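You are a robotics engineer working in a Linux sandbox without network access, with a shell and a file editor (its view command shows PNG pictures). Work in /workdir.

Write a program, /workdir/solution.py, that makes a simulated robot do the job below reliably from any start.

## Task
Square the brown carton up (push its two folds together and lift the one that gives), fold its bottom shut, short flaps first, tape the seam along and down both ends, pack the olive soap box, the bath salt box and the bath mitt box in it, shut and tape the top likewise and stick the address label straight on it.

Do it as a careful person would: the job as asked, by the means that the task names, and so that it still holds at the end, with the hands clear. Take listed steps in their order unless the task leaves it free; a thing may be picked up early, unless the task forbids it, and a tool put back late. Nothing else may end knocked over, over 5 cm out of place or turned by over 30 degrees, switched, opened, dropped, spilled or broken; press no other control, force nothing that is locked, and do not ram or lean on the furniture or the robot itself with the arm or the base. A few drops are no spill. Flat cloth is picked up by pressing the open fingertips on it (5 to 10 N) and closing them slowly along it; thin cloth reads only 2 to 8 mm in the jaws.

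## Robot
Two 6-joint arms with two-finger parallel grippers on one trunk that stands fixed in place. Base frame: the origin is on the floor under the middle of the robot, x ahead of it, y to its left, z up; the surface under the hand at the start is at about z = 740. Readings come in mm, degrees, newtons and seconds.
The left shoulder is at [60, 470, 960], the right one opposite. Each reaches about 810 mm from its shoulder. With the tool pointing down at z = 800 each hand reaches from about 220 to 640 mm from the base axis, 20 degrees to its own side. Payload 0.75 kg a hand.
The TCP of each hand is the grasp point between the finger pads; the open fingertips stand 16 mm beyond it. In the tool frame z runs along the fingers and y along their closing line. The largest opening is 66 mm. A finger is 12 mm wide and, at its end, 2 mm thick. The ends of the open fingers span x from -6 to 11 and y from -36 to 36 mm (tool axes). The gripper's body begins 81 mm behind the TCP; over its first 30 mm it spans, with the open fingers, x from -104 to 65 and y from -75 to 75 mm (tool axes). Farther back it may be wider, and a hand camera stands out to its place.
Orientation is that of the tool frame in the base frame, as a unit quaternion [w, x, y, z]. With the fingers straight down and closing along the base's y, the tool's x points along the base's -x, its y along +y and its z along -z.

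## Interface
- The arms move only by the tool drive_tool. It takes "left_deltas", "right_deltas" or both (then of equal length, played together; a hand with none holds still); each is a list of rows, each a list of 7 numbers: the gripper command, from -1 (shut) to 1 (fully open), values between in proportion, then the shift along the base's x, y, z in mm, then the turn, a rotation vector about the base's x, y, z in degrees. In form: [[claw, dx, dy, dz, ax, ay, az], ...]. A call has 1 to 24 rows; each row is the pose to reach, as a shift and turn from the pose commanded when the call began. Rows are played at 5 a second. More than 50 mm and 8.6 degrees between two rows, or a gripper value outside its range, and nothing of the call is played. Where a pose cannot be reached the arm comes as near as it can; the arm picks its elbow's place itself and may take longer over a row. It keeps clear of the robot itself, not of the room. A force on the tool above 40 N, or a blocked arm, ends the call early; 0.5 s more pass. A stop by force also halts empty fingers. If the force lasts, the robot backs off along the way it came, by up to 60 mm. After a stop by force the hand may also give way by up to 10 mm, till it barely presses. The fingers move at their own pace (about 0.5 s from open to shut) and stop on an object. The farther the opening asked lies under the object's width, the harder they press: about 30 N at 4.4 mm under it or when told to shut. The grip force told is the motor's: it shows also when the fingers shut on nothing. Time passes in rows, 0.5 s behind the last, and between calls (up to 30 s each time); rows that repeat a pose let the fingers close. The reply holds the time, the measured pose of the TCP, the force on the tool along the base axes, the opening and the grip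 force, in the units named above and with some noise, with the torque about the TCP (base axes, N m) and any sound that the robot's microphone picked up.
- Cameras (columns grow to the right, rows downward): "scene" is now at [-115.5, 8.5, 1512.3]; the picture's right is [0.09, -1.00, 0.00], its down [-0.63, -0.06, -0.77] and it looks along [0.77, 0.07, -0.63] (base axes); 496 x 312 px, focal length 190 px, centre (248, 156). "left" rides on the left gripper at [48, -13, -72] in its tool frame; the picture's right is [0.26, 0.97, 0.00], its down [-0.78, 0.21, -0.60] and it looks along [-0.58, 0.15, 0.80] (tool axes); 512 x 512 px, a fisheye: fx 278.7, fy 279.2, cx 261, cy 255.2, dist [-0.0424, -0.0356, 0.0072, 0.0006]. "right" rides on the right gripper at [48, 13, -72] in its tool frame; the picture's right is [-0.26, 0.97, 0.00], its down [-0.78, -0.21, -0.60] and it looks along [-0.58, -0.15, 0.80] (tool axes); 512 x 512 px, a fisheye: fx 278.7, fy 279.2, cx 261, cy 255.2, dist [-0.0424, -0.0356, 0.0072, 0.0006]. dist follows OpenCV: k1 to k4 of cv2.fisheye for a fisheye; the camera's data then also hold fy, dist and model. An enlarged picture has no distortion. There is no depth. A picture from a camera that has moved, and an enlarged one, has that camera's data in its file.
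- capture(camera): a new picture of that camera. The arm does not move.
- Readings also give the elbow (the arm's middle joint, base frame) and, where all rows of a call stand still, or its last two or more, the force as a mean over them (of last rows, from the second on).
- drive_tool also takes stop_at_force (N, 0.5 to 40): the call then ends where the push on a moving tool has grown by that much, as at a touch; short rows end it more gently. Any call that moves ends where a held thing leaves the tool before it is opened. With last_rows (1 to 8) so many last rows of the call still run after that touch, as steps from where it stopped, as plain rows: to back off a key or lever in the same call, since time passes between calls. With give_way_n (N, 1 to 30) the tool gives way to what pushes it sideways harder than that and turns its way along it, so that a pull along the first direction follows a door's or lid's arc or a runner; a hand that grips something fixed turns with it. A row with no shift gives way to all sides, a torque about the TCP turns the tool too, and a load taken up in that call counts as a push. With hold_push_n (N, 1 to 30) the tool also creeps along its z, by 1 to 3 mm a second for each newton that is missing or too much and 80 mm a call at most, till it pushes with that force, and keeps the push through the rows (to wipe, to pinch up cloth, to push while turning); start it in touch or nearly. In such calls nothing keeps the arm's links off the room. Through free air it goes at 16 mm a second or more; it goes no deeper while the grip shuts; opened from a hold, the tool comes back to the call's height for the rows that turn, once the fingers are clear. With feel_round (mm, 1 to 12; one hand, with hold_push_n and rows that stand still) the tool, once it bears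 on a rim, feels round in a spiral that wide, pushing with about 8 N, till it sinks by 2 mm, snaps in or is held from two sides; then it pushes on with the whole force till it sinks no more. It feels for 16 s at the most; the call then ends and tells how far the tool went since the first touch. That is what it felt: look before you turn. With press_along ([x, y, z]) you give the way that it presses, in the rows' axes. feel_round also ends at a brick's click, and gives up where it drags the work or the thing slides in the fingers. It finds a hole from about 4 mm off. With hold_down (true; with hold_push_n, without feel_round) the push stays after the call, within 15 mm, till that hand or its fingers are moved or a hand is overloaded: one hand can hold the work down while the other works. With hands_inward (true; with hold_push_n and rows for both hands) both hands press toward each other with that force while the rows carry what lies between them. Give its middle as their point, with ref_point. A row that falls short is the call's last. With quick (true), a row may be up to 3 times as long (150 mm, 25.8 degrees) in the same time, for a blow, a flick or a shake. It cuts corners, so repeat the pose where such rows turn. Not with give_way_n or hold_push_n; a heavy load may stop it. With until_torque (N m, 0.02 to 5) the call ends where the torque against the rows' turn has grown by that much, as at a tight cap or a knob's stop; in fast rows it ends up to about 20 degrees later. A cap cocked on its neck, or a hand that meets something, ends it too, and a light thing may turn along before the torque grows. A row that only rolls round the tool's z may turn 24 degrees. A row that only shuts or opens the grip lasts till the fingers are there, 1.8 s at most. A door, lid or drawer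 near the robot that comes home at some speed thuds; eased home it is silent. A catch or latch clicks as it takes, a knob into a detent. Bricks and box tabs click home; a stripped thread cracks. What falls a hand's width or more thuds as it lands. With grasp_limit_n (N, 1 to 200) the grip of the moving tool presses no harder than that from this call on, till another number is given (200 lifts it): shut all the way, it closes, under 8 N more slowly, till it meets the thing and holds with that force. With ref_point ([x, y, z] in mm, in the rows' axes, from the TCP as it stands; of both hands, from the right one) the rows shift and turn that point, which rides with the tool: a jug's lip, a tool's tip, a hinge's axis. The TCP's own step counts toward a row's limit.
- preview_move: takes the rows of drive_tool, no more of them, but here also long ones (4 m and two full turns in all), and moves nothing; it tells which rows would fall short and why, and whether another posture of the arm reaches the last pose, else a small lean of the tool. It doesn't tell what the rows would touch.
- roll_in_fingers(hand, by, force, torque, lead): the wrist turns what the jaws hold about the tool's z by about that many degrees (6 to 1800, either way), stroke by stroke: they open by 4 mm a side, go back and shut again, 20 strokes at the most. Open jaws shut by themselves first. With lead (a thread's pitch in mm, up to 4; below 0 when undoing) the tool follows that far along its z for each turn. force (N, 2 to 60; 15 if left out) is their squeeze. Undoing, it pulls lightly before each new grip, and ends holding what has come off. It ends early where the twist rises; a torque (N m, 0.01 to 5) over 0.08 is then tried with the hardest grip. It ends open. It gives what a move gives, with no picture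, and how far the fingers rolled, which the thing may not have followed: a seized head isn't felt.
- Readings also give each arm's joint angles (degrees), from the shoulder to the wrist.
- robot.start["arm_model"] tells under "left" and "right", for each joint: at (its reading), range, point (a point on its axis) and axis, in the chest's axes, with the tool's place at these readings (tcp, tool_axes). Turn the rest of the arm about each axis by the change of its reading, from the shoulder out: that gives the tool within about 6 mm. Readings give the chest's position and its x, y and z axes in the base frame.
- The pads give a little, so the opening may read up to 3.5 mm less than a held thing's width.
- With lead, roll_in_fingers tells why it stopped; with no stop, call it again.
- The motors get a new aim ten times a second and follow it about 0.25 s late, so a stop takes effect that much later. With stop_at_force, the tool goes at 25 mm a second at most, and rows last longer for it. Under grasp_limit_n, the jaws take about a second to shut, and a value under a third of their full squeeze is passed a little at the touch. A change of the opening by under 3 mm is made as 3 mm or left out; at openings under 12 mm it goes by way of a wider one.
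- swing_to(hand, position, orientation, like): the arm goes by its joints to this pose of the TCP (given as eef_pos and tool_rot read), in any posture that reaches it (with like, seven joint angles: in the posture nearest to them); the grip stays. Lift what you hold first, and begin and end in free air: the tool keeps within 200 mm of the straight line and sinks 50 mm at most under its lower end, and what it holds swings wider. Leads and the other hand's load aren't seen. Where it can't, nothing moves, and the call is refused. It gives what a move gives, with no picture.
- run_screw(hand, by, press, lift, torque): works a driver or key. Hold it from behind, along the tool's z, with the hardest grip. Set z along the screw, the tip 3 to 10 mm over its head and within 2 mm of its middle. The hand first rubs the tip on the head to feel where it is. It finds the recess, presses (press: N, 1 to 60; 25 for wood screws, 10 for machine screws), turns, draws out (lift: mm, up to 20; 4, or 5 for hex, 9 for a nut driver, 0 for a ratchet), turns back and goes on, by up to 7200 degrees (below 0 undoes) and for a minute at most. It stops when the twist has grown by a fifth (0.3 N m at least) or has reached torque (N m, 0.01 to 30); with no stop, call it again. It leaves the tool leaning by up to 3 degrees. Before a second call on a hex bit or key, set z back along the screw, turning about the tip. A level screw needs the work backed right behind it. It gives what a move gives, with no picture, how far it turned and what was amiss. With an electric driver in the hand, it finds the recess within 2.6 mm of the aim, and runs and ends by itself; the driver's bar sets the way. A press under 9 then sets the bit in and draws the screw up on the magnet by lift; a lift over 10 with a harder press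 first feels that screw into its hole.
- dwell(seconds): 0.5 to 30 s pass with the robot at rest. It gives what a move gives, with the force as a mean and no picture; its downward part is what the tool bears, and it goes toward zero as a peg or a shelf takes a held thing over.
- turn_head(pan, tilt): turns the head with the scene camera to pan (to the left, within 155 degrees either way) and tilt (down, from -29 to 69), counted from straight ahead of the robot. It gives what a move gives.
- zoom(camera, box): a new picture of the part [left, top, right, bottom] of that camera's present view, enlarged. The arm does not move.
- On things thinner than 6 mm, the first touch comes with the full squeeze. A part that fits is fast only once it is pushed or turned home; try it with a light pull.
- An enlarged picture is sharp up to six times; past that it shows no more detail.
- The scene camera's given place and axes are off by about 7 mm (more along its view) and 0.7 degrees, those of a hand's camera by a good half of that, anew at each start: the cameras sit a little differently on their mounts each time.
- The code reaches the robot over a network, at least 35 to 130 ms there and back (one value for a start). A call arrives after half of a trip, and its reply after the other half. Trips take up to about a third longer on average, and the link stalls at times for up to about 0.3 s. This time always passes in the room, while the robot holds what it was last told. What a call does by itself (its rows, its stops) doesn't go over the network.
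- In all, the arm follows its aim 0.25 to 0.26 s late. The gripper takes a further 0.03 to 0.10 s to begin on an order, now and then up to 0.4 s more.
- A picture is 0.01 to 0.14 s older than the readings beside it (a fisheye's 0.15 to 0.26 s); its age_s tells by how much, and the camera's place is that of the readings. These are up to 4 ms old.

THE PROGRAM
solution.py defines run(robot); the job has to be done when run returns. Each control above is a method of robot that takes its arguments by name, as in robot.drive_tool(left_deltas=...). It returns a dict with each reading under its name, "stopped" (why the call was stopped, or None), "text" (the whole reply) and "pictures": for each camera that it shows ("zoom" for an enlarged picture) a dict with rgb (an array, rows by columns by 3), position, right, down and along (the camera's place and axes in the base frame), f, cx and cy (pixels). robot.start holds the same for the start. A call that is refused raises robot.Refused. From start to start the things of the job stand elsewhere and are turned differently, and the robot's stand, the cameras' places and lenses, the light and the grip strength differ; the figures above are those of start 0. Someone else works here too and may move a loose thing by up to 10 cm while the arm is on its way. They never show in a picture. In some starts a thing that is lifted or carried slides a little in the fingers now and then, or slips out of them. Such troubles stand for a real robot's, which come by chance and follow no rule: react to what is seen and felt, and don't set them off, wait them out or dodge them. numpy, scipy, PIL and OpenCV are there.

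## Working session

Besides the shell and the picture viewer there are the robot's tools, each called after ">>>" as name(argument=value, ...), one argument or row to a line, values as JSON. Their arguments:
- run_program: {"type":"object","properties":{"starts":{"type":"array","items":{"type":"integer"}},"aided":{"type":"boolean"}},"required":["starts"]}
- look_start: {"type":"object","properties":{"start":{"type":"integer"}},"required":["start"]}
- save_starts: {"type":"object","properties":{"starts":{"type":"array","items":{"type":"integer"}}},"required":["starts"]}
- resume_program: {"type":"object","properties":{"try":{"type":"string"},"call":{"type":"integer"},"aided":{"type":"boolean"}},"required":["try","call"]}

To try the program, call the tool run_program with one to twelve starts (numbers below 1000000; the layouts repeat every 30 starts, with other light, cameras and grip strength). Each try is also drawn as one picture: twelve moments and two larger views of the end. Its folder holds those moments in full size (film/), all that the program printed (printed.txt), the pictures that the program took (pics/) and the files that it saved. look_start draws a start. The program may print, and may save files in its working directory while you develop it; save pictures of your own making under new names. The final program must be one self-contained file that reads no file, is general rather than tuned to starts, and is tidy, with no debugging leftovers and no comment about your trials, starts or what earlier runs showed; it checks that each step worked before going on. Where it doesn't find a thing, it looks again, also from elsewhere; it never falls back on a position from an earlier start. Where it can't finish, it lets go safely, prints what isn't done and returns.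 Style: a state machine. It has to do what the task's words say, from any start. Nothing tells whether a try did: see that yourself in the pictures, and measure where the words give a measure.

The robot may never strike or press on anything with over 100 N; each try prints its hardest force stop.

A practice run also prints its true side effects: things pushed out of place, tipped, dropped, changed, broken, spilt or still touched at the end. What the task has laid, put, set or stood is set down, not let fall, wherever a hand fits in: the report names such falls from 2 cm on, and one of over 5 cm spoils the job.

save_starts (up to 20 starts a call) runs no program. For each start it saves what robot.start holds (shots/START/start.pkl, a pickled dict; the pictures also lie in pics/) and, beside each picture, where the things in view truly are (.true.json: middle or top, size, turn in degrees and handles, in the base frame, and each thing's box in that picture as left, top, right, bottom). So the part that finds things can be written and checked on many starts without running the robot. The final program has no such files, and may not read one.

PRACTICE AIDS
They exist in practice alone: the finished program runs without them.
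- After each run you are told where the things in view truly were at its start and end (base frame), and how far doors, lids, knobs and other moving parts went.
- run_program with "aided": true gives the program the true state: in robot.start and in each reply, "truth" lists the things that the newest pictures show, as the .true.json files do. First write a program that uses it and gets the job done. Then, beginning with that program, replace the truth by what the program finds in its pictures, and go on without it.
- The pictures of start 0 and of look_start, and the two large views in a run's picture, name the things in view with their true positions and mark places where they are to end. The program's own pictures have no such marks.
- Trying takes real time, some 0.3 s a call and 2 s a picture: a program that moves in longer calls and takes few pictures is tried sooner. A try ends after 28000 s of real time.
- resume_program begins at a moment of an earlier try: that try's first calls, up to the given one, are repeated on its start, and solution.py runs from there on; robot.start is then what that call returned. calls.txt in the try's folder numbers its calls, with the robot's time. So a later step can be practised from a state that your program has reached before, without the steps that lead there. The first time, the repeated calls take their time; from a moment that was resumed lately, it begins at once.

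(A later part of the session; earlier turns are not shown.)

>>> run_program(
  starts=[90126,943639,351751,840302,644232,956207,144477,382205,839212,743290],
)

```text
start 90126: the program ran to its end; ended at 704 s after 405 calls; force stops 0; side effects: parcel salt is still touched; picture: runs/106_start90126/film.png
truly, at the start (base frame, mm): brown carton middle [372.0, 64.0, 742.0], turned -96.0 degrees; olive soap box middle [434.0, 440.0, 776.0], turned -156.0 degrees; brown carton inside top [330.0, 68.0, 813.0], turned -96.0 degrees; bath salt box middle [430.0, 353.0, 781.0], turned -156.0 degrees; bath mitt box middle [494.0, 296.0, 779.0], turned -156.0 degrees; address label middle [432.0, -455.0, 815.0], turned -90.0 degrees; brown carton back wall middle [358.0, -75.0, 751.0], turned to 178.0 degrees (shut 90.0, open 0.0); brown carton back bottom flap middle [275.0, -67.0, 751.0], turned to 0.0 degrees (shut 90.0, open 0.0); brown carton back top flap middle [442.0, -83.0, 751.0], turned to 0.0 degrees (shut 90.0, open 0.0); brown carton left wall middle [375.0, 94.0, 748.0], turned to 2.0 degrees (shut 90.0, open 0.0); brown carton front bottom flap middle [288.0, 72.0, 742.0], turned to 0.0 degrees (shut 90.0, open 0.0); brown carton left bottom flap middle [295.0, 102.0, 748.0], turned to 0.0 degrees (shut 90.0, open 0.0); brown carton front top flap middle [455.0, 56.0, 742.0], turned to 0.0 degrees (shut 90.0, open 0.0); brown carton left top flap middle [454.0, 87.0, 748.0], turned to 0.0 degrees (shut 90.0, open 0.0); red tape gun middle [420.0, -310.0, 769.0], turned 0.0 degrees; gift board middle [448.0, 361.0, 744.0], turned -156.0 degrees
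truly, at the end (base frame, mm): brown carton middle [326.0, -42.0, 790.0], turned 152.0 degrees; olive soap box middle [352.0, 11.0, 772.0], turned 63.0 degrees; brown carton inside top [360.0, 21.0, 748.0], turned 152.0 degrees; bath salt box middle [394.0, -24.0, 827.0], turned 63.0 degrees; bath mitt box middle [494.0, 296.0, 779.0], turned -156.0 degrees; address label middle [432.0, -455.0, 815.0], turned -90.0 degrees; brown carton front top flap middle [326.0, -41.0, 874.0], turned to 1.4 degrees (shut 90.0, open 0.0); brown carton left top flap middle [449.0, -26.0, 870.0], turned to -0.0 degrees (shut 90.0, open 0.0); brown carton left wall middle [449.0, -26.0, 790.0], turned to 89.6 degrees (shut 90.0, open 0.0); brown carton back top flap middle [393.0, 85.0, 874.0], turned to 0.1 degrees (shut 90.0, open 0.0); brown carton left bottom flap middle [418.0, -10.0, 746.0], turned to 89.9 degrees (shut 90.0, open 0.0); brown carton front bottom flap middle [343.0, -11.0, 742.0], turned to 90.2 degrees (shut 90.0, open 0.0); brown carton back wall middle [393.0, 85.0, 790.0], turned to 90.4 degrees (shut 90.0, open 0.0); brown carton back bottom flap middle [376.0, 54.0, 742.0], turned to 90.2 degrees (shut 90.0, open 0.0); brown carton right top flap middle [269.0, 69.0, 870.0], turned to 0.0 degrees (shut 90.0, open 0.0); brown carton right bottom flap middle [301.0, 53.0, 746.0], turned to 89.9 degrees (shut 90.0, open 0.0)
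truly, parts that move: brown carton back wall turns from 90 (shut) to 0 (open) degrees: 178 at the start, 45 to 178 on the way, 90.4 at the end; brown carton back bottom flap turns from 90 (shut) to 0 (open) degrees: 0 at the start, -94.2 to 90.4 on the way, 90.2 at the end; brown carton back top flap turns from 90 (shut) to 0 (open) degrees: 0 at the start, -2.6 to 3.9 on the way, 0.1 at the end; brown carton left wall turns from 90 (shut) to 0 (open) degrees: 2 at the start, 2 to 135 on the way, 89.6 at the end; brown carton front bottom flap turns from 90 (shut) to 0 (open) degrees: 0 at the start, -1.1 to 90.8 on the way, 90.2 at the end; brown carton left bottom flap turns from 90 (shut) to 0 (open) degrees: 0 at the start, 0 to 121.2 on the way, 89.9 at the end; brown carton front top flap turns from 90 (shut) to 0 (open) degrees: 0 at the start, -1.2 to 7 on the way, 1.4 at the end; brown carton left top flap turns from 90 (shut) to 0 (open) degrees: 0 at the start, 0 to 0 on the way, -0 at the end
set box in: the bath salt box has not come to stand in the carton
recover: the left arm cannot reach [390. -23. 995.]
recover: the left arm cannot reach [390. -23. 995.]
recover: the left arm cannot reach [390. -23. 995.]
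recover: the left arm cannot reach [390. -23. 995.]
recover: the left arm cannot reach [390. -23. 995.]
recover: the left arm cannot reach [390. -23. 995.]
recover: the left arm cannot reach [390. -23. 995.]
recover: the left arm cannot reach [390. -23. 995.]
Not done: pack the bath salt box, pack the bath mitt box, fold the top shut, tape the top, stick the label on
give up: the left arm cannot reach [390. -23. 995.]

start 943639: the program ran to its end; ended at 1025 s after 567 calls; force stops 0; side effects: none; picture: runs/106_start943639/film.png
truly, at the start (base frame, mm): brown carton middle [433.0, 194.0, 742.0], turned -85.0 degrees; olive soap box middle [507.0, 499.0, 776.0], turned 121.0 degrees; brown carton inside top [391.0, 190.0, 813.0], turned -85.0 degrees; bath salt box middle [420.0, 493.0, 781.0], turned 121.0 degrees; bath mitt box middle [371.0, 423.0, 779.0], turned 121.0 degrees; address label middle [473.0, -387.0, 815.0], turned -96.0 degrees; brown carton back bottom flap middle [362.0, 47.0, 751.0], turned to 0.0 degrees (shut 90.0, open 0.0); gift board middle [430.0, 476.0, 744.0], turned 121.0 degrees; brown carton back wall middle [446.0, 54.0, 751.0], turned to 178.0 degrees (shut 90.0, open 0.0); brown carton front bottom flap middle [350.0, 186.0, 742.0], turned to 0.0 degrees (shut 90.0, open 0.0); brown carton left bottom flap middle [351.0, 217.0, 748.0], turned to 0.0 degrees (shut 90.0, open 0.0); brown carton left wall middle [431.0, 224.0, 748.0], turned to 2.0 degrees (shut 90.0, open 0.0); brown carton back top flap middle [529.0, 62.0, 751.0], turned to 0.0 degrees (shut 90.0, open 0.0); brown carton left top flap middle [510.0, 231.0, 748.0], turned to 0.0 degrees (shut 90.0, open 0.0); brown carton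 front top flap middle [517.0, 201.0, 742.0], turned to 0.0 degrees (shut 90.0, open 0.0); red tape gun middle [464.0, -229.0, 769.0], turned 3.0 degrees
truly, at the end (base frame, mm): brown carton middle [322.0, -45.0, 790.0], turned 152.0 degrees; olive soap box middle [347.0, 10.0, 771.0], turned 63.0 degrees; brown carton inside top [356.0, 18.0, 748.0], turned 152.0 degrees; bath salt box middle [401.0, -28.0, 780.0], turned 62.0 degrees; bath mitt box middle [307.0, 37.0, 778.0], turned 61.0 degrees; address label middle [350.0, -23.0, 840.0], turned -119.0 degrees; gift board middle [430.0, 476.0, 744.0], turned 121.0 degrees
truly, parts that move: brown carton back bottom flap turns from 90 (shut) to 0 (open) degrees: 0 at the start, -80.9 to 90.4 on the way, 90 at the end; brown carton back wall turns from 90 (shut) to 0 (open) degrees: 178 at the start, 45 to 178 on the way, 90.8 at the end; brown carton front bottom flap turns from 90 (shut) to 0 (open) degrees: 0 at the start, -1.4 to 90.7 on the way, 90 at the end; brown carton left bottom flap turns from 90 (shut) to 0 (open) degrees: 0 at the start, 0 to 122.1 on the way, 89.7 at the end; brown carton left wall turns from 90 (shut) to 0 (open) degrees: 2 at the start, 2 to 135 on the way, 89.2 at the end; brown carton back top flap turns from 90 (shut) to 0 (open) degrees: 0 at the start, -0.9 to 90.3 on the way, 90.3 at the end; brown carton left top flap turns from 90 (shut) to 0 (open) degrees: 0 at the start, -2 to 107.6 on the way, 89.9 at the end; brown carton front top flap turns from 90 (shut) to 0 (open) degrees: 0 at the start, -1.8 to 90.7 on the way, 90.3 at the end

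start 351751: the program ran to its end; ended at 1023 s after 574 calls; force stops 0; side effects: none; picture: runs/106_start351751/film.png
truly, at the start (base frame, mm): olive soap box middle [603.0, 348.0, 776.0], turned 19.0 degrees; brown carton inside top [471.0, 128.0, 813.0], turned -95.0 degrees; bath salt box middle [616.0, 435.0, 781.0], turned 19.0 degrees; bath mitt box middle [558.0, 498.0, 779.0], turned 19.0 degrees; address label middle [478.0, -431.0, 815.0], turned -99.0 degrees; brown carton back bottom flap middle [417.0, -7.0, 751.0], turned to 0.0 degrees (shut 90.0, open 0.0); brown carton back wall middle [500.0, -15.0, 751.0], turned to 178.0 degrees (shut 90.0, open 0.0); brown carton front bottom flap middle [430.0, 132.0, 742.0], turned to 0.0 degrees (shut 90.0, open 0.0); brown carton left bottom flap middle [437.0, 162.0, 748.0], turned to 0.0 degrees (shut 90.0, open 0.0); brown carton left wall middle [516.0, 154.0, 748.0], turned to 2.0 degrees (shut 90.0, open 0.0); brown carton back top flap middle [584.0, -23.0, 751.0], turned to 0.0 degrees (shut 90.0, open 0.0); brown carton front top flap middle [597.0, 116.0, 742.0], turned to 0.0 degrees (shut 90.0, open 0.0); brown carton left top flap middle [596.0, 147.0, 748.0], turned to 0.0 degrees (shut 90.0, open 0.0); red tape gun middle [531.0, -242.0, 769.0], turned -1.0 degrees; gift board middle [597.0, 428.0, 744.0], turned 19.0 degrees
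truly, at the end (base frame, mm): brown carton middle [351.0, -57.0, 790.0], turned 151.0 degrees; olive soap box middle [386.0, -3.0, 771.0], turned -118.0 degrees; brown carton inside top [386.0, 6.0, 748.0], turned 151.0 degrees; bath salt box middle [442.0, -43.0, 780.0], turned -118.0 degrees; bath mitt box middle [337.0, 26.0, 778.0], turned -118.0 degrees; address label middle [361.0, -22.0, 840.0], turned -119.0 degrees
truly, parts that move: brown carton back bottom flap turns from 90 (shut) to 0 (open) degrees: 0 at the start, -86.7 to 90.4 on the way, 90 at the end; brown carton back wall turns from 90 (shut) to 0 (open) degrees: 178 at the start, 45 to 178 on the way, 90.4 at the end; brown carton front bottom flap turns from 90 (shut) to 0 (open) degrees: 0 at the start, -1.5 to 90.7 on the way, 90 at the end; brown carton left bottom flap turns from 90 (shut) to 0 (open) degrees: 0 at the start, 0 to 122.7 on the way, 89.7 at the end; brown carton left wall turns from 90 (shut) to 0 (open) degrees: 2 at the start, 2 to 135 on the way, 89.6 at the end; brown carton back top flap turns from 90 (shut) to 0 (open) degrees: 0 at the start, -1.5 to 90.4 on the way, 90.3 at the end; brown carton front top flap turns from 90 (shut) to 0 (open) degrees: 0 at the start, -1.4 to 90.7 on the way, 90.2 at the end; brown carton left top flap turns from 90 (shut) to 0 (open) degrees: 0 at the start, 0 to 106.9 on the way, 89.9 at the end

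start 840302: the program ran to its end; ended at 968 s after 546 calls; force stops 0; side effects: none; picture: runs/106_start840302/film.png
truly, at the start (base frame, mm): olive soap box middle [475.0, 310.0, 776.0], turned 98.0 degrees; brown carton inside top [437.0, 89.0, 813.0], turned -108.0 degrees; bath salt box middle [392.0, 340.0, 781.0], turned 98.0 degrees; bath mitt box middle [320.0, 294.0, 779.0], turned 98.0 degrees; address label middle [467.0, -453.0, 815.0], turned -77.0 degrees; brown carton back bottom flap middle [355.0, -31.0, 751.0], turned to 0.0 degrees (shut 90.0, open 0.0); brown carton back wall middle [435.0, -57.0, 751.0], turned to 178.0 degrees (shut 90.0, open 0.0); brown carton front bottom flap middle [398.0, 102.0, 742.0], turned to 0.0 degrees (shut 90.0, open 0.0); brown carton left bottom flap middle [410.0, 129.0, 748.0], turned to 0.0 degrees (shut 90.0, open 0.0); brown carton back top flap middle [515.0, -82.0, 751.0], turned to 0.0 degrees (shut 90.0, open 0.0); gift board middle [395.0, 320.0, 744.0], turned 98.0 degrees; brown carton left wall middle [487.0, 105.0, 748.0], turned to 2.0 degrees (shut 90.0, open 0.0); brown carton front top flap middle [557.0, 51.0, 742.0], turned to 0.0 degrees (shut 90.0, open 0.0); brown carton left top flap middle [563.0, 81.0, 748.0], turned to 0.0 degrees (shut 90.0, open 0.0); red tape gun middle [479.0, -286.0, 769.0], turned -3.0 degrees
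truly, at the end (base frame, mm): brown carton middle [323.0, -45.0, 790.0], turned 151.0 degrees; olive soap box middle [350.0, 7.0, 771.0], turned 61.0 degrees; brown carton inside top [357.0, 18.0, 748.0], turned 151.0 degrees; bath salt box middle [401.0, -26.0, 780.0], turned 63.0 degrees; bath mitt box middle [308.0, 36.0, 778.0], turned 62.0 degrees; address label middle [356.0, -15.0, 840.0], turned -119.0 degrees
truly, parts that move: brown carton back bottom flap turns from 90 (shut) to 0 (open) degrees: 0 at the start, -88.3 to 90.4 on the way, 90 at the end; brown carton back wall turns from 90 (shut) to 0 (open) degrees: 178 at the start, 45 to 178 on the way, 91.2 at the end; brown carton front bottom flap turns from 90 (shut) to 0 (open) degrees: 0 at the start, -1.2 to 90.5 on the way, 90 at the end; brown carton left bottom flap turns from 90 (shut) to 0 (open) degrees: 0 at the start, 0 to 121.6 on the way, 89.7 at the end; brown carton back top flap turns from 90 (shut) to 0 (open) degrees: 0 at the start, -1.5 to 90.4 on the way, 90.3 at the end; brown carton left wall turns from 90 (shut) to 0 (open) degrees: 2 at the start, 2 to 135 on the way, 88.8 at the end; brown carton front top flap turns from 90 (shut) to 0 (open) degrees: 0 at the start, -0.9 to 90.7 on the way, 90.3 at the end; brown carton left top flap turns from 90 (shut) to 0 (open) degrees: 0 at the start, -2.2 to 107.2 on the way, 89.9 at the end

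start 644232: the program ran to its end; ended at 1009 s after 581 calls; force stops 0; side effects: none; picture: runs/106_start644232/film.png
truly, at the start (base frame, mm): brown carton middle [385.0, 28.0, 742.0], turned -84.0 degrees; olive soap box middle [571.0, 327.0, 776.0], turned 115.0 degrees; brown carton inside top [343.0, 24.0, 813.0], turned -84.0 degrees; bath salt box middle [484.0, 330.0, 781.0], turned 115.0 degrees; bath mitt box middle [428.0, 266.0, 779.0], turned 115.0 degrees; address label middle [405.0, -483.0, 815.0], turned -67.0 degrees; brown carton back bottom flap middle [317.0, -120.0, 751.0], turned to 0.0 degrees (shut 90.0, open 0.0); brown carton front bottom flap middle [302.0, 19.0, 742.0], turned to 0.0 degrees (shut 90.0, open 0.0); brown carton left bottom flap middle [302.0, 49.0, 748.0], turned to 0.0 degrees (shut 90.0, open 0.0); brown carton back wall middle [400.0, -111.0, 751.0], turned to 178.0 degrees (shut 90.0, open 0.0); brown carton left wall middle [382.0, 58.0, 748.0], turned to 2.0 degrees (shut 90.0, open 0.0); gift board middle [492.0, 312.0, 744.0], turned 115.0 degrees; brown carton back top flap middle [484.0, -102.0, 751.0], turned to 0.0 degrees (shut 90.0, open 0.0); brown carton left top flap middle [461.0, 67.0, 748.0], turned to 0.0 degrees (shut 90.0, open 0.0); brown carton front top flap middle [468.0, 38.0, 742.0], turned to 0.0 degrees (shut 90.0, open 0.0); red tape gun middle [446.0, -283.0, 769.0], turned -7.0 degrees
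truly, at the end (base frame, mm): brown carton middle [331.0, -42.0, 790.0], turned 152.0 degrees; olive soap box middle [356.0, 12.0, 771.0], turned 63.0 degrees; brown carton inside top [365.0, 22.0, 748.0], turned 152.0 degrees; bath salt box middle [416.0, -24.0, 780.0], turned 65.0 degrees; bath mitt box middle [317.0, 41.0, 778.0], turned 64.0 degrees; address label middle [366.0, -20.0, 840.0], turned -116.0 degrees; label feeder middle [440.0, -468.0, 777.0], turned -67.0 degrees
truly, parts that move: brown carton back bottom flap turns from 90 (shut) to 0 (open) degrees: 0 at the start, -88.2 to 90.3 on the way, 90 at the end; brown carton front bottom flap turns from 90 (shut) to 0 (open) degrees: 0 at the start, -1.4 to 90.6 on the way, 90 at the end; brown carton left bottom flap turns from 90 (shut) to 0 (open) degrees: 0 at the start, 0 to 124.8 on the way, 89.7 at the end; brown carton back wall turns from 90 (shut) to 0 (open) degrees: 178 at the start, 45 to 178 on the way, 90.8 at the end; brown carton left wall turns from 90 (shut) to 0 (open) degrees: 2 at the start, 2 to 135 on the way, 89.2 at the end; brown carton back top flap turns from 90 (shut) to 0 (open) degrees: 0 at the start, -1.4 to 90.4 on the way, 90.3 at the end; brown carton left top flap turns from 90 (shut) to 0 (open) degrees: 0 at the start, -2 to 108.2 on the way, 90 at the end; brown carton front top flap turns from 90 (shut) to 0 (open) degrees: 0 at the start, -1.2 to 90.7 on the way, 90.3 at the end

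start 956207: the program ran to its end; ended at 985 s after 587 calls; force stops 0; side effects: none; picture: runs/106_start956207/film.png
truly, at the start (base frame, mm): olive soap box middle [650.0, 329.0, 776.0], turned 40.0 degrees; brown carton inside top [444.0, 80.0, 813.0], turned -92.0 degrees; bath salt box middle [630.0, 415.0, 781.0], turned 40.0 degrees; bath mitt box middle [553.0, 452.0, 779.0], turned 40.0 degrees; address label middle [466.0, -434.0, 815.0], turned -78.0 degrees; brown carton back bottom flap middle [398.0, -58.0, 751.0], turned to 0.0 degrees (shut 90.0, open 0.0); brown carton back wall middle [481.0, -61.0, 751.0], turned to 178.0 degrees (shut 90.0, open 0.0); brown carton front bottom flap middle [402.0, 81.0, 742.0], turned to 0.0 degrees (shut 90.0, open 0.0); brown carton left bottom flap middle [407.0, 111.0, 748.0], turned to 0.0 degrees (shut 90.0, open 0.0); red tape gun middle [496.0, -234.0, 769.0], turned -4.0 degrees; brown carton back top flap middle [565.0, -64.0, 751.0], turned to 0.0 degrees (shut 90.0, open 0.0); brown carton left wall middle [487.0, 109.0, 748.0], turned to 2.0 degrees (shut 90.0, open 0.0); brown carton left top flap middle [566.0, 107.0, 748.0], turned to 0.0 degrees (shut 90.0, open 0.0)
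truly, at the end (base frame, mm): brown carton middle [348.0, -49.0, 790.0], turned 151.0 degrees; olive soap box middle [381.0, 5.0, 771.0], turned -118.0 degrees; brown carton inside top [383.0, 14.0, 748.0], turned 151.0 degrees; bath salt box middle [435.0, -27.0, 780.0], turned -119.0 degrees; bath mitt box middle [333.0, 31.0, 778.0], turned -117.0 degrees; address label middle [361.0, -15.0, 840.0], turned -118.0 degrees
truly, parts that move: brown carton back bottom flap turns from 90 (shut) to 0 (open) degrees: 0 at the start, -80.8 to 90.3 on the way, 90 at the end; brown carton back wall turns from 90 (shut) to 0 (open) degrees: 178 at the start, 45 to 178 on the way, 90.3 at the end; brown carton front bottom flap turns from 90 (shut) to 0 (open) degrees: 0 at the start, -2.1 to 90.7 on the way, 90 at the end; brown carton left bottom flap turns from 90 (shut) to 0 (open) degrees: 0 at the start, 0 to 121.4 on the way, 89.7 at the end; brown carton back top flap turns from 90 (shut) to 0 (open) degrees: 0 at the start, -1.2 to 90.4 on the way, 90.3 at the end; brown carton left wall turns from 90 (shut) to 0 (open) degrees: 2 at the start, 2 to 135 on the way, 89.7 at the end; brown carton left top flap turns from 90 (shut) to 0 (open) degrees: 0 at the start, 0 to 108.2 on the way, 89.9 at the end; brown carton right bottom flap turns from 90 (shut) to 0 (open) degrees: -0 at the start, -0.1 to 110 on the way, 89.8 at the end

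start 144477: the program ran to its end; ended at 1020 s after 588 calls; force stops 0; side effects: none; picture: runs/106_start144477/film.png
truly, at the start (base frame, mm): olive soap box middle [502.0, 554.0, 776.0], turned 170.0 degrees; brown carton inside top [455.0, 164.0, 813.0], turned -85.0 degrees; bath salt box middle [450.0, 484.0, 781.0], turned 170.0 degrees; bath mitt box middle [471.0, 401.0, 779.0], turned 170.0 degrees; address label middle [506.0, -308.0, 815.0], turned -102.0 degrees; brown carton back bottom flap middle [425.0, 21.0, 751.0], turned to 0.0 degrees (shut 90.0, open 0.0); brown carton back wall middle [509.0, 28.0, 751.0], turned to 178.0 degrees (shut 90.0, open 0.0); brown carton front bottom flap middle [414.0, 161.0, 742.0], turned to 0.0 degrees (shut 90.0, open 0.0); brown carton left bottom flap middle [415.0, 191.0, 748.0], turned to 0.0 degrees (shut 90.0, open 0.0); red tape gun middle [512.0, -140.0, 769.0], turned 10.0 degrees; brown carton back top flap middle [592.0, 35.0, 751.0], turned to 0.0 degrees (shut 90.0, open 0.0); brown carton left wall middle [495.0, 198.0, 748.0], turned to 2.0 degrees (shut 90.0, open 0.0); brown carton front top flap middle [581.0, 175.0, 742.0], turned to 0.0 degrees (shut 90.0, open 0.0); gift board middle [469.0, 480.0, 744.0], turned 170.0 degrees; brown carton left top flap middle [574.0, 204.0, 748.0], turned to 0.0 degrees (shut 90.0, open 0.0); label feeder middle [543.0, -316.0, 777.0], turned -102.0 degrees
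truly, at the end (base frame, mm): brown carton middle [357.0, -14.0, 790.0], turned 154.0 degrees; olive soap box middle [379.0, 40.0, 771.0], turned 64.0 degrees; brown carton inside top [389.0, 50.0, 748.0], turned 154.0 degrees; bath salt box middle [436.0, 7.0, 780.0], turned 64.0 degrees; bath mitt box middle [337.0, 67.0, 778.0], turned 65.0 degrees; address label middle [363.0, 22.0, 840.0], turned -116.0 degrees; gift board middle [469.0, 480.0, 744.0], turned 170.0 degrees
truly, parts that move: brown carton back bottom flap turns from 90 (shut) to 0 (open) degrees: 0 at the start, -73.7 to 90.4 on the way, 90 at the end; brown carton back wall turns from 90 (shut) to 0 (open) degrees: 178 at the start, 45 to 178 on the way, 90.9 at the end; brown carton front bottom flap turns from 90 (shut) to 0 (open) degrees: 0 at the start, -1.3 to 90.7 on the way, 90 at the end; brown carton left bottom flap turns from 90 (shut) to 0 (open) degrees: 0 at the start, 0 to 119.9 on the way, 89.7 at the end; brown carton back top flap turns from 90 (shut) to 0 (open) degrees: 0 at the start, -1.4 to 90.4 on the way, 90.3 at the end; brown carton left wall turns from 90 (shut) to 0 (open) degrees: 2 at the start, 2 to 135 on the way, 89.1 at the end; brown carton front top flap turns from 90 (shut) to 0 (open) degrees: 0 at the start, -1.8 to 90.6 on the way, 90.3 at the end; brown carton left top flap turns from 90 (shut) to 0 (open) degrees: 0 at the start, -1.6 to 105.7 on the way, 89.9 at the end

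start 382205: the program ran to its end; ended at 1061 s after 633 calls; force stops 0; side effects: none; picture: runs/106_start382205/film.png
truly, at the start (base frame, mm): brown carton middle [410.0, 78.0, 742.0], turned -97.0 degrees; olive soap box middle [418.0, 435.0, 776.0], turned 142.0 degrees; brown carton inside top [368.0, 83.0, 813.0], turned -97.0 degrees; bath salt box middle [339.0, 397.0, 781.0], turned 142.0 degrees; bath mitt box middle [319.0, 314.0, 779.0], turned 142.0 degrees; address label middle [405.0, -412.0, 815.0], turned -83.0 degrees; brown carton back bottom flap middle [310.0, -51.0, 751.0], turned to 0.0 degrees (shut 90.0, open 0.0); brown carton back wall middle [394.0, -61.0, 751.0], turned to 178.0 degrees (shut 90.0, open 0.0); brown carton back top flap middle [477.0, -71.0, 751.0], turned to 0.0 degrees (shut 90.0, open 0.0); brown carton front bottom flap middle [327.0, 88.0, 742.0], turned to 0.0 degrees (shut 90.0, open 0.0); brown carton left bottom flap middle [334.0, 117.0, 748.0], turned to 0.0 degrees (shut 90.0, open 0.0); brown carton left wall middle [413.0, 108.0, 748.0], turned to 2.0 degrees (shut 90.0, open 0.0); brown carton front top flap middle [493.0, 68.0, 742.0], turned to 0.0 degrees (shut 90.0, open 0.0); red tape gun middle [424.0, -241.0, 769.0], turned 3.0 degrees; gift board middle [355.0, 385.0, 744.0], turned 142.0 degrees; brown carton left top flap middle [493.0, 98.0, 748.0], turned to 0.0 degrees (shut 90.0, open 0.0)
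truly, at the end (base frame, mm): brown carton middle [324.0, -38.0, 790.0], turned 151.0 degrees; olive soap box middle [350.0, 15.0, 771.0], turned 62.0 degrees; brown carton inside top [359.0, 25.0, 748.0], turned 151.0 degrees; bath salt box middle [407.0, -22.0, 780.0], turned 63.0 degrees; bath mitt box middle [312.0, 45.0, 778.0], turned 63.0 degrees; address label middle [362.0, -16.0, 840.0], turned -118.0 degrees
truly, parts that move: brown carton back bottom flap turns from 90 (shut) to 0 (open) degrees: 0 at the start, -102.3 to 90.3 on the way, 90 at the end; brown carton back wall turns from 90 (shut) to 0 (open) degrees: 178 at the start, 45 to 178 on the way, 90.4 at the end; brown carton back top flap turns from 90 (shut) to 0 (open) degrees: 0 at the start, -1.5 to 90.4 on the way, 90.3 at the end; brown carton front bottom flap turns from 90 (shut) to 0 (open) degrees: 0 at the start, -1.7 to 90.7 on the way, 90 at the end; brown carton left bottom flap turns from 90 (shut) to 0 (open) degrees: 0 at the start, 0 to 123.7 on the way, 89.7 at the end; brown carton left wall turns from 90 (shut) to 0 (open) degrees: 2 at the start, 2 to 135 on the way, 89.6 at the end; brown carton front top flap turns from 90 (shut) to 0 (open) degrees: 0 at the start, -2 to 90.8 on the way, 90.3 at the end; brown carton left top flap turns from 90 (shut) to 0 (open) degrees: 0 at the start, -1.7 to 108.3 on the way, 89.9 at the end

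start 839212: the program ran to its end; ended at 953 s after 594 calls; force stops 0; side effects: none; picture: runs/106_start839212/film.png
truly, at the start (base frame, mm): brown carton middle [403.0, 146.0, 742.0], turned -94.0 degrees; olive soap box middle [463.0, 521.0, 776.0], turned -180.0 degrees; brown carton inside top [361.0, 149.0, 813.0], turned -94.0 degrees; bath salt box middle [423.0, 443.0, 781.0], turned -180.0 degrees; bath mitt box middle [458.0, 365.0, 779.0], turned -180.0 degrees; address label middle [365.0, -369.0, 815.0], turned -95.0 degrees; brown carton back wall middle [393.0, 7.0, 751.0], turned to 178.0 degrees (shut 90.0, open 0.0); brown carton back bottom flap middle [310.0, 13.0, 751.0], turned to 0.0 degrees (shut 90.0, open 0.0); brown carton back top flap middle [477.0, 1.0, 751.0], turned to 0.0 degrees (shut 90.0, open 0.0); brown carton front bottom flap middle [320.0, 152.0, 742.0], turned to 0.0 degrees (shut 90.0, open 0.0); brown carton left bottom flap middle [326.0, 182.0, 748.0], turned to 0.0 degrees (shut 90.0, open 0.0); brown carton left wall middle [405.0, 176.0, 748.0], turned to 2.0 degrees (shut 90.0, open 0.0); gift board middle [443.0, 443.0, 744.0], turned -180.0 degrees; brown carton front top flap middle [487.0, 140.0, 742.0], turned to 0.0 degrees (shut 90.0, open 0.0); brown carton left top flap middle [485.0, 170.0, 748.0], turned to 0.0 degrees (shut 90.0, open 0.0); red tape gun middle [445.0, -190.0, 769.0], turned 8.0 degrees
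truly, at the end (base frame, mm): brown carton middle [331.0, -43.0, 790.0], turned 153.0 degrees; olive soap box middle [360.0, 12.0, 771.0], turned 64.0 degrees; brown carton inside top [363.0, 22.0, 748.0], turned 153.0 degrees; bath salt box middle [414.0, -24.0, 780.0], turned 63.0 degrees; bath mitt box middle [312.0, 36.0, 778.0], turned 65.0 degrees; address label middle [365.0, -369.0, 815.0], turned -95.0 degrees
truly, parts that move: brown carton back wall turns from 90 (shut) to 0 (open) degrees: 178 at the start, 45 to 178 on the way, 91.3 at the end; brown carton back bottom flap turns from 90 (shut) to 0 (open) degrees: 0 at the start, -84.5 to 90.4 on the way, 90 at the end; brown carton back top flap turns from 90 (shut) to 0 (open) degrees: 0 at the start, -1.4 to 90.4 on the way, 90.3 at the end; brown carton front bottom flap turns from 90 (shut) to 0 (open) degrees: 0 at the start, -1.2 to 90.5 on the way, 90 at the end; brown carton left bottom flap turns from 90 (shut) to 0 (open) degrees: 0 at the start, 0 to 124.5 on the way, 89.7 at the end; brown carton left wall turns from 90 (shut) to 0 (open) degrees: 2 at the start, 2 to 135 on the way, 88.7 at the end; brown carton front top flap turns from 90 (shut) to 0 (open) degrees: 0 at the start, -0.9 to 90.8 on the way, 90.2 at the end; brown carton left top flap turns from 90 (shut) to 0 (open) degrees: 0 at the start, -2.4 to 108.7 on the way, 90 at the end
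take label: the label is not to be seen
take label: the label is not to be seen
take label: the label is not to be seen
take label: the label is not to be seen
Not done: stick the label on

start 743290: the program ran to its end; ended at 1033 s after 585 calls; force stops 0; side effects: none; picture: runs/106_start743290/film.png
truly, at the start (base frame, mm): olive soap box middle [400.0, 567.0, 776.0], turned -103.0 degrees; brown carton inside top [392.0, 183.0, 813.0], turned -76.0 degrees; bath salt box middle [467.0, 511.0, 781.0], turned -103.0 degrees; bath mitt box middle [551.0, 527.0, 779.0], turned -103.0 degrees; address label middle [432.0, -325.0, 815.0], turned -81.0 degrees; brown carton back bottom flap middle [385.0, 37.0, 751.0], turned to 0.0 degrees (shut 90.0, open 0.0); brown carton front bottom flap middle [352.0, 173.0, 742.0], turned to 0.0 degrees (shut 90.0, open 0.0); brown carton left bottom flap middle [348.0, 203.0, 748.0], turned to 0.0 degrees (shut 90.0, open 0.0); brown carton back wall middle [467.0, 57.0, 751.0], turned to 178.0 degrees (shut 90.0, open 0.0); brown carton left wall middle [426.0, 222.0, 748.0], turned to 2.0 degrees (shut 90.0, open 0.0); red tape gun middle [425.0, -163.0, 769.0], turned -2.0 degrees; brown carton back top flap middle [548.0, 77.0, 751.0], turned to 0.0 degrees (shut 90.0, open 0.0); brown carton front top flap middle [515.0, 213.0, 742.0], turned to 0.0 degrees (shut 90.0, open 0.0); brown carton left top flap middle [504.0, 241.0, 748.0], turned to 0.0 degrees (shut 90.0, open 0.0); gift board middle [471.0, 530.0, 744.0], turned -103.0 degrees; label feeder middle [470.0, -319.0, 777.0], turned -81.0 degrees
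truly, at the end (base frame, mm): brown carton middle [326.0, -29.0, 790.0], turned 153.0 degrees; olive soap box middle [348.0, 22.0, 771.0], turned 64.0 degrees; brown carton inside top [359.0, 35.0, 748.0], turned 153.0 degrees; bath salt box middle [404.0, -13.0, 780.0], turned 64.0 degrees; bath mitt box middle [309.0, 53.0, 778.0], turned 64.0 degrees; address label middle [363.0, -10.0, 840.0], turned -119.0 degrees; gift board middle [471.0, 530.0, 744.0], turned -103.0 degrees
truly, parts that move: brown carton back bottom flap turns from 90 (shut) to 0 (open) degrees: 0 at the start, -77.9 to 90.4 on the way, 90 at the end; brown carton front bottom flap turns from 90 (shut) to 0 (open) degrees: 0 at the start, -1.5 to 90.4 on the way, 90 at the end; brown carton left bottom flap turns from 90 (shut) to 0 (open) degrees: 0 at the start, 0 to 129.9 on the way, 89.7 at the end; brown carton back wall turns from 90 (shut) to 0 (open) degrees: 178 at the start, 45 to 178 on the way, 90.9 at the end; brown carton left wall turns from 90 (shut) to 0 (open) degrees: 2 at the start, 2 to 135 on the way, 89.1 at the end; brown carton back top flap turns from 90 (shut) to 0 (open) degrees: 0 at the start, -2.1 to 90.4 on the way, 90.3 at the end; brown carton front top flap turns from 90 (shut) to 0 (open) degrees: 0 at the start, -1.6 to 90.8 on the way, 90.3 at the end; brown carton left top flap turns from 90 (shut) to 0 (open) degrees: 0 at the start, -2.4 to 107.7 on the way, 89.9 at the end
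```

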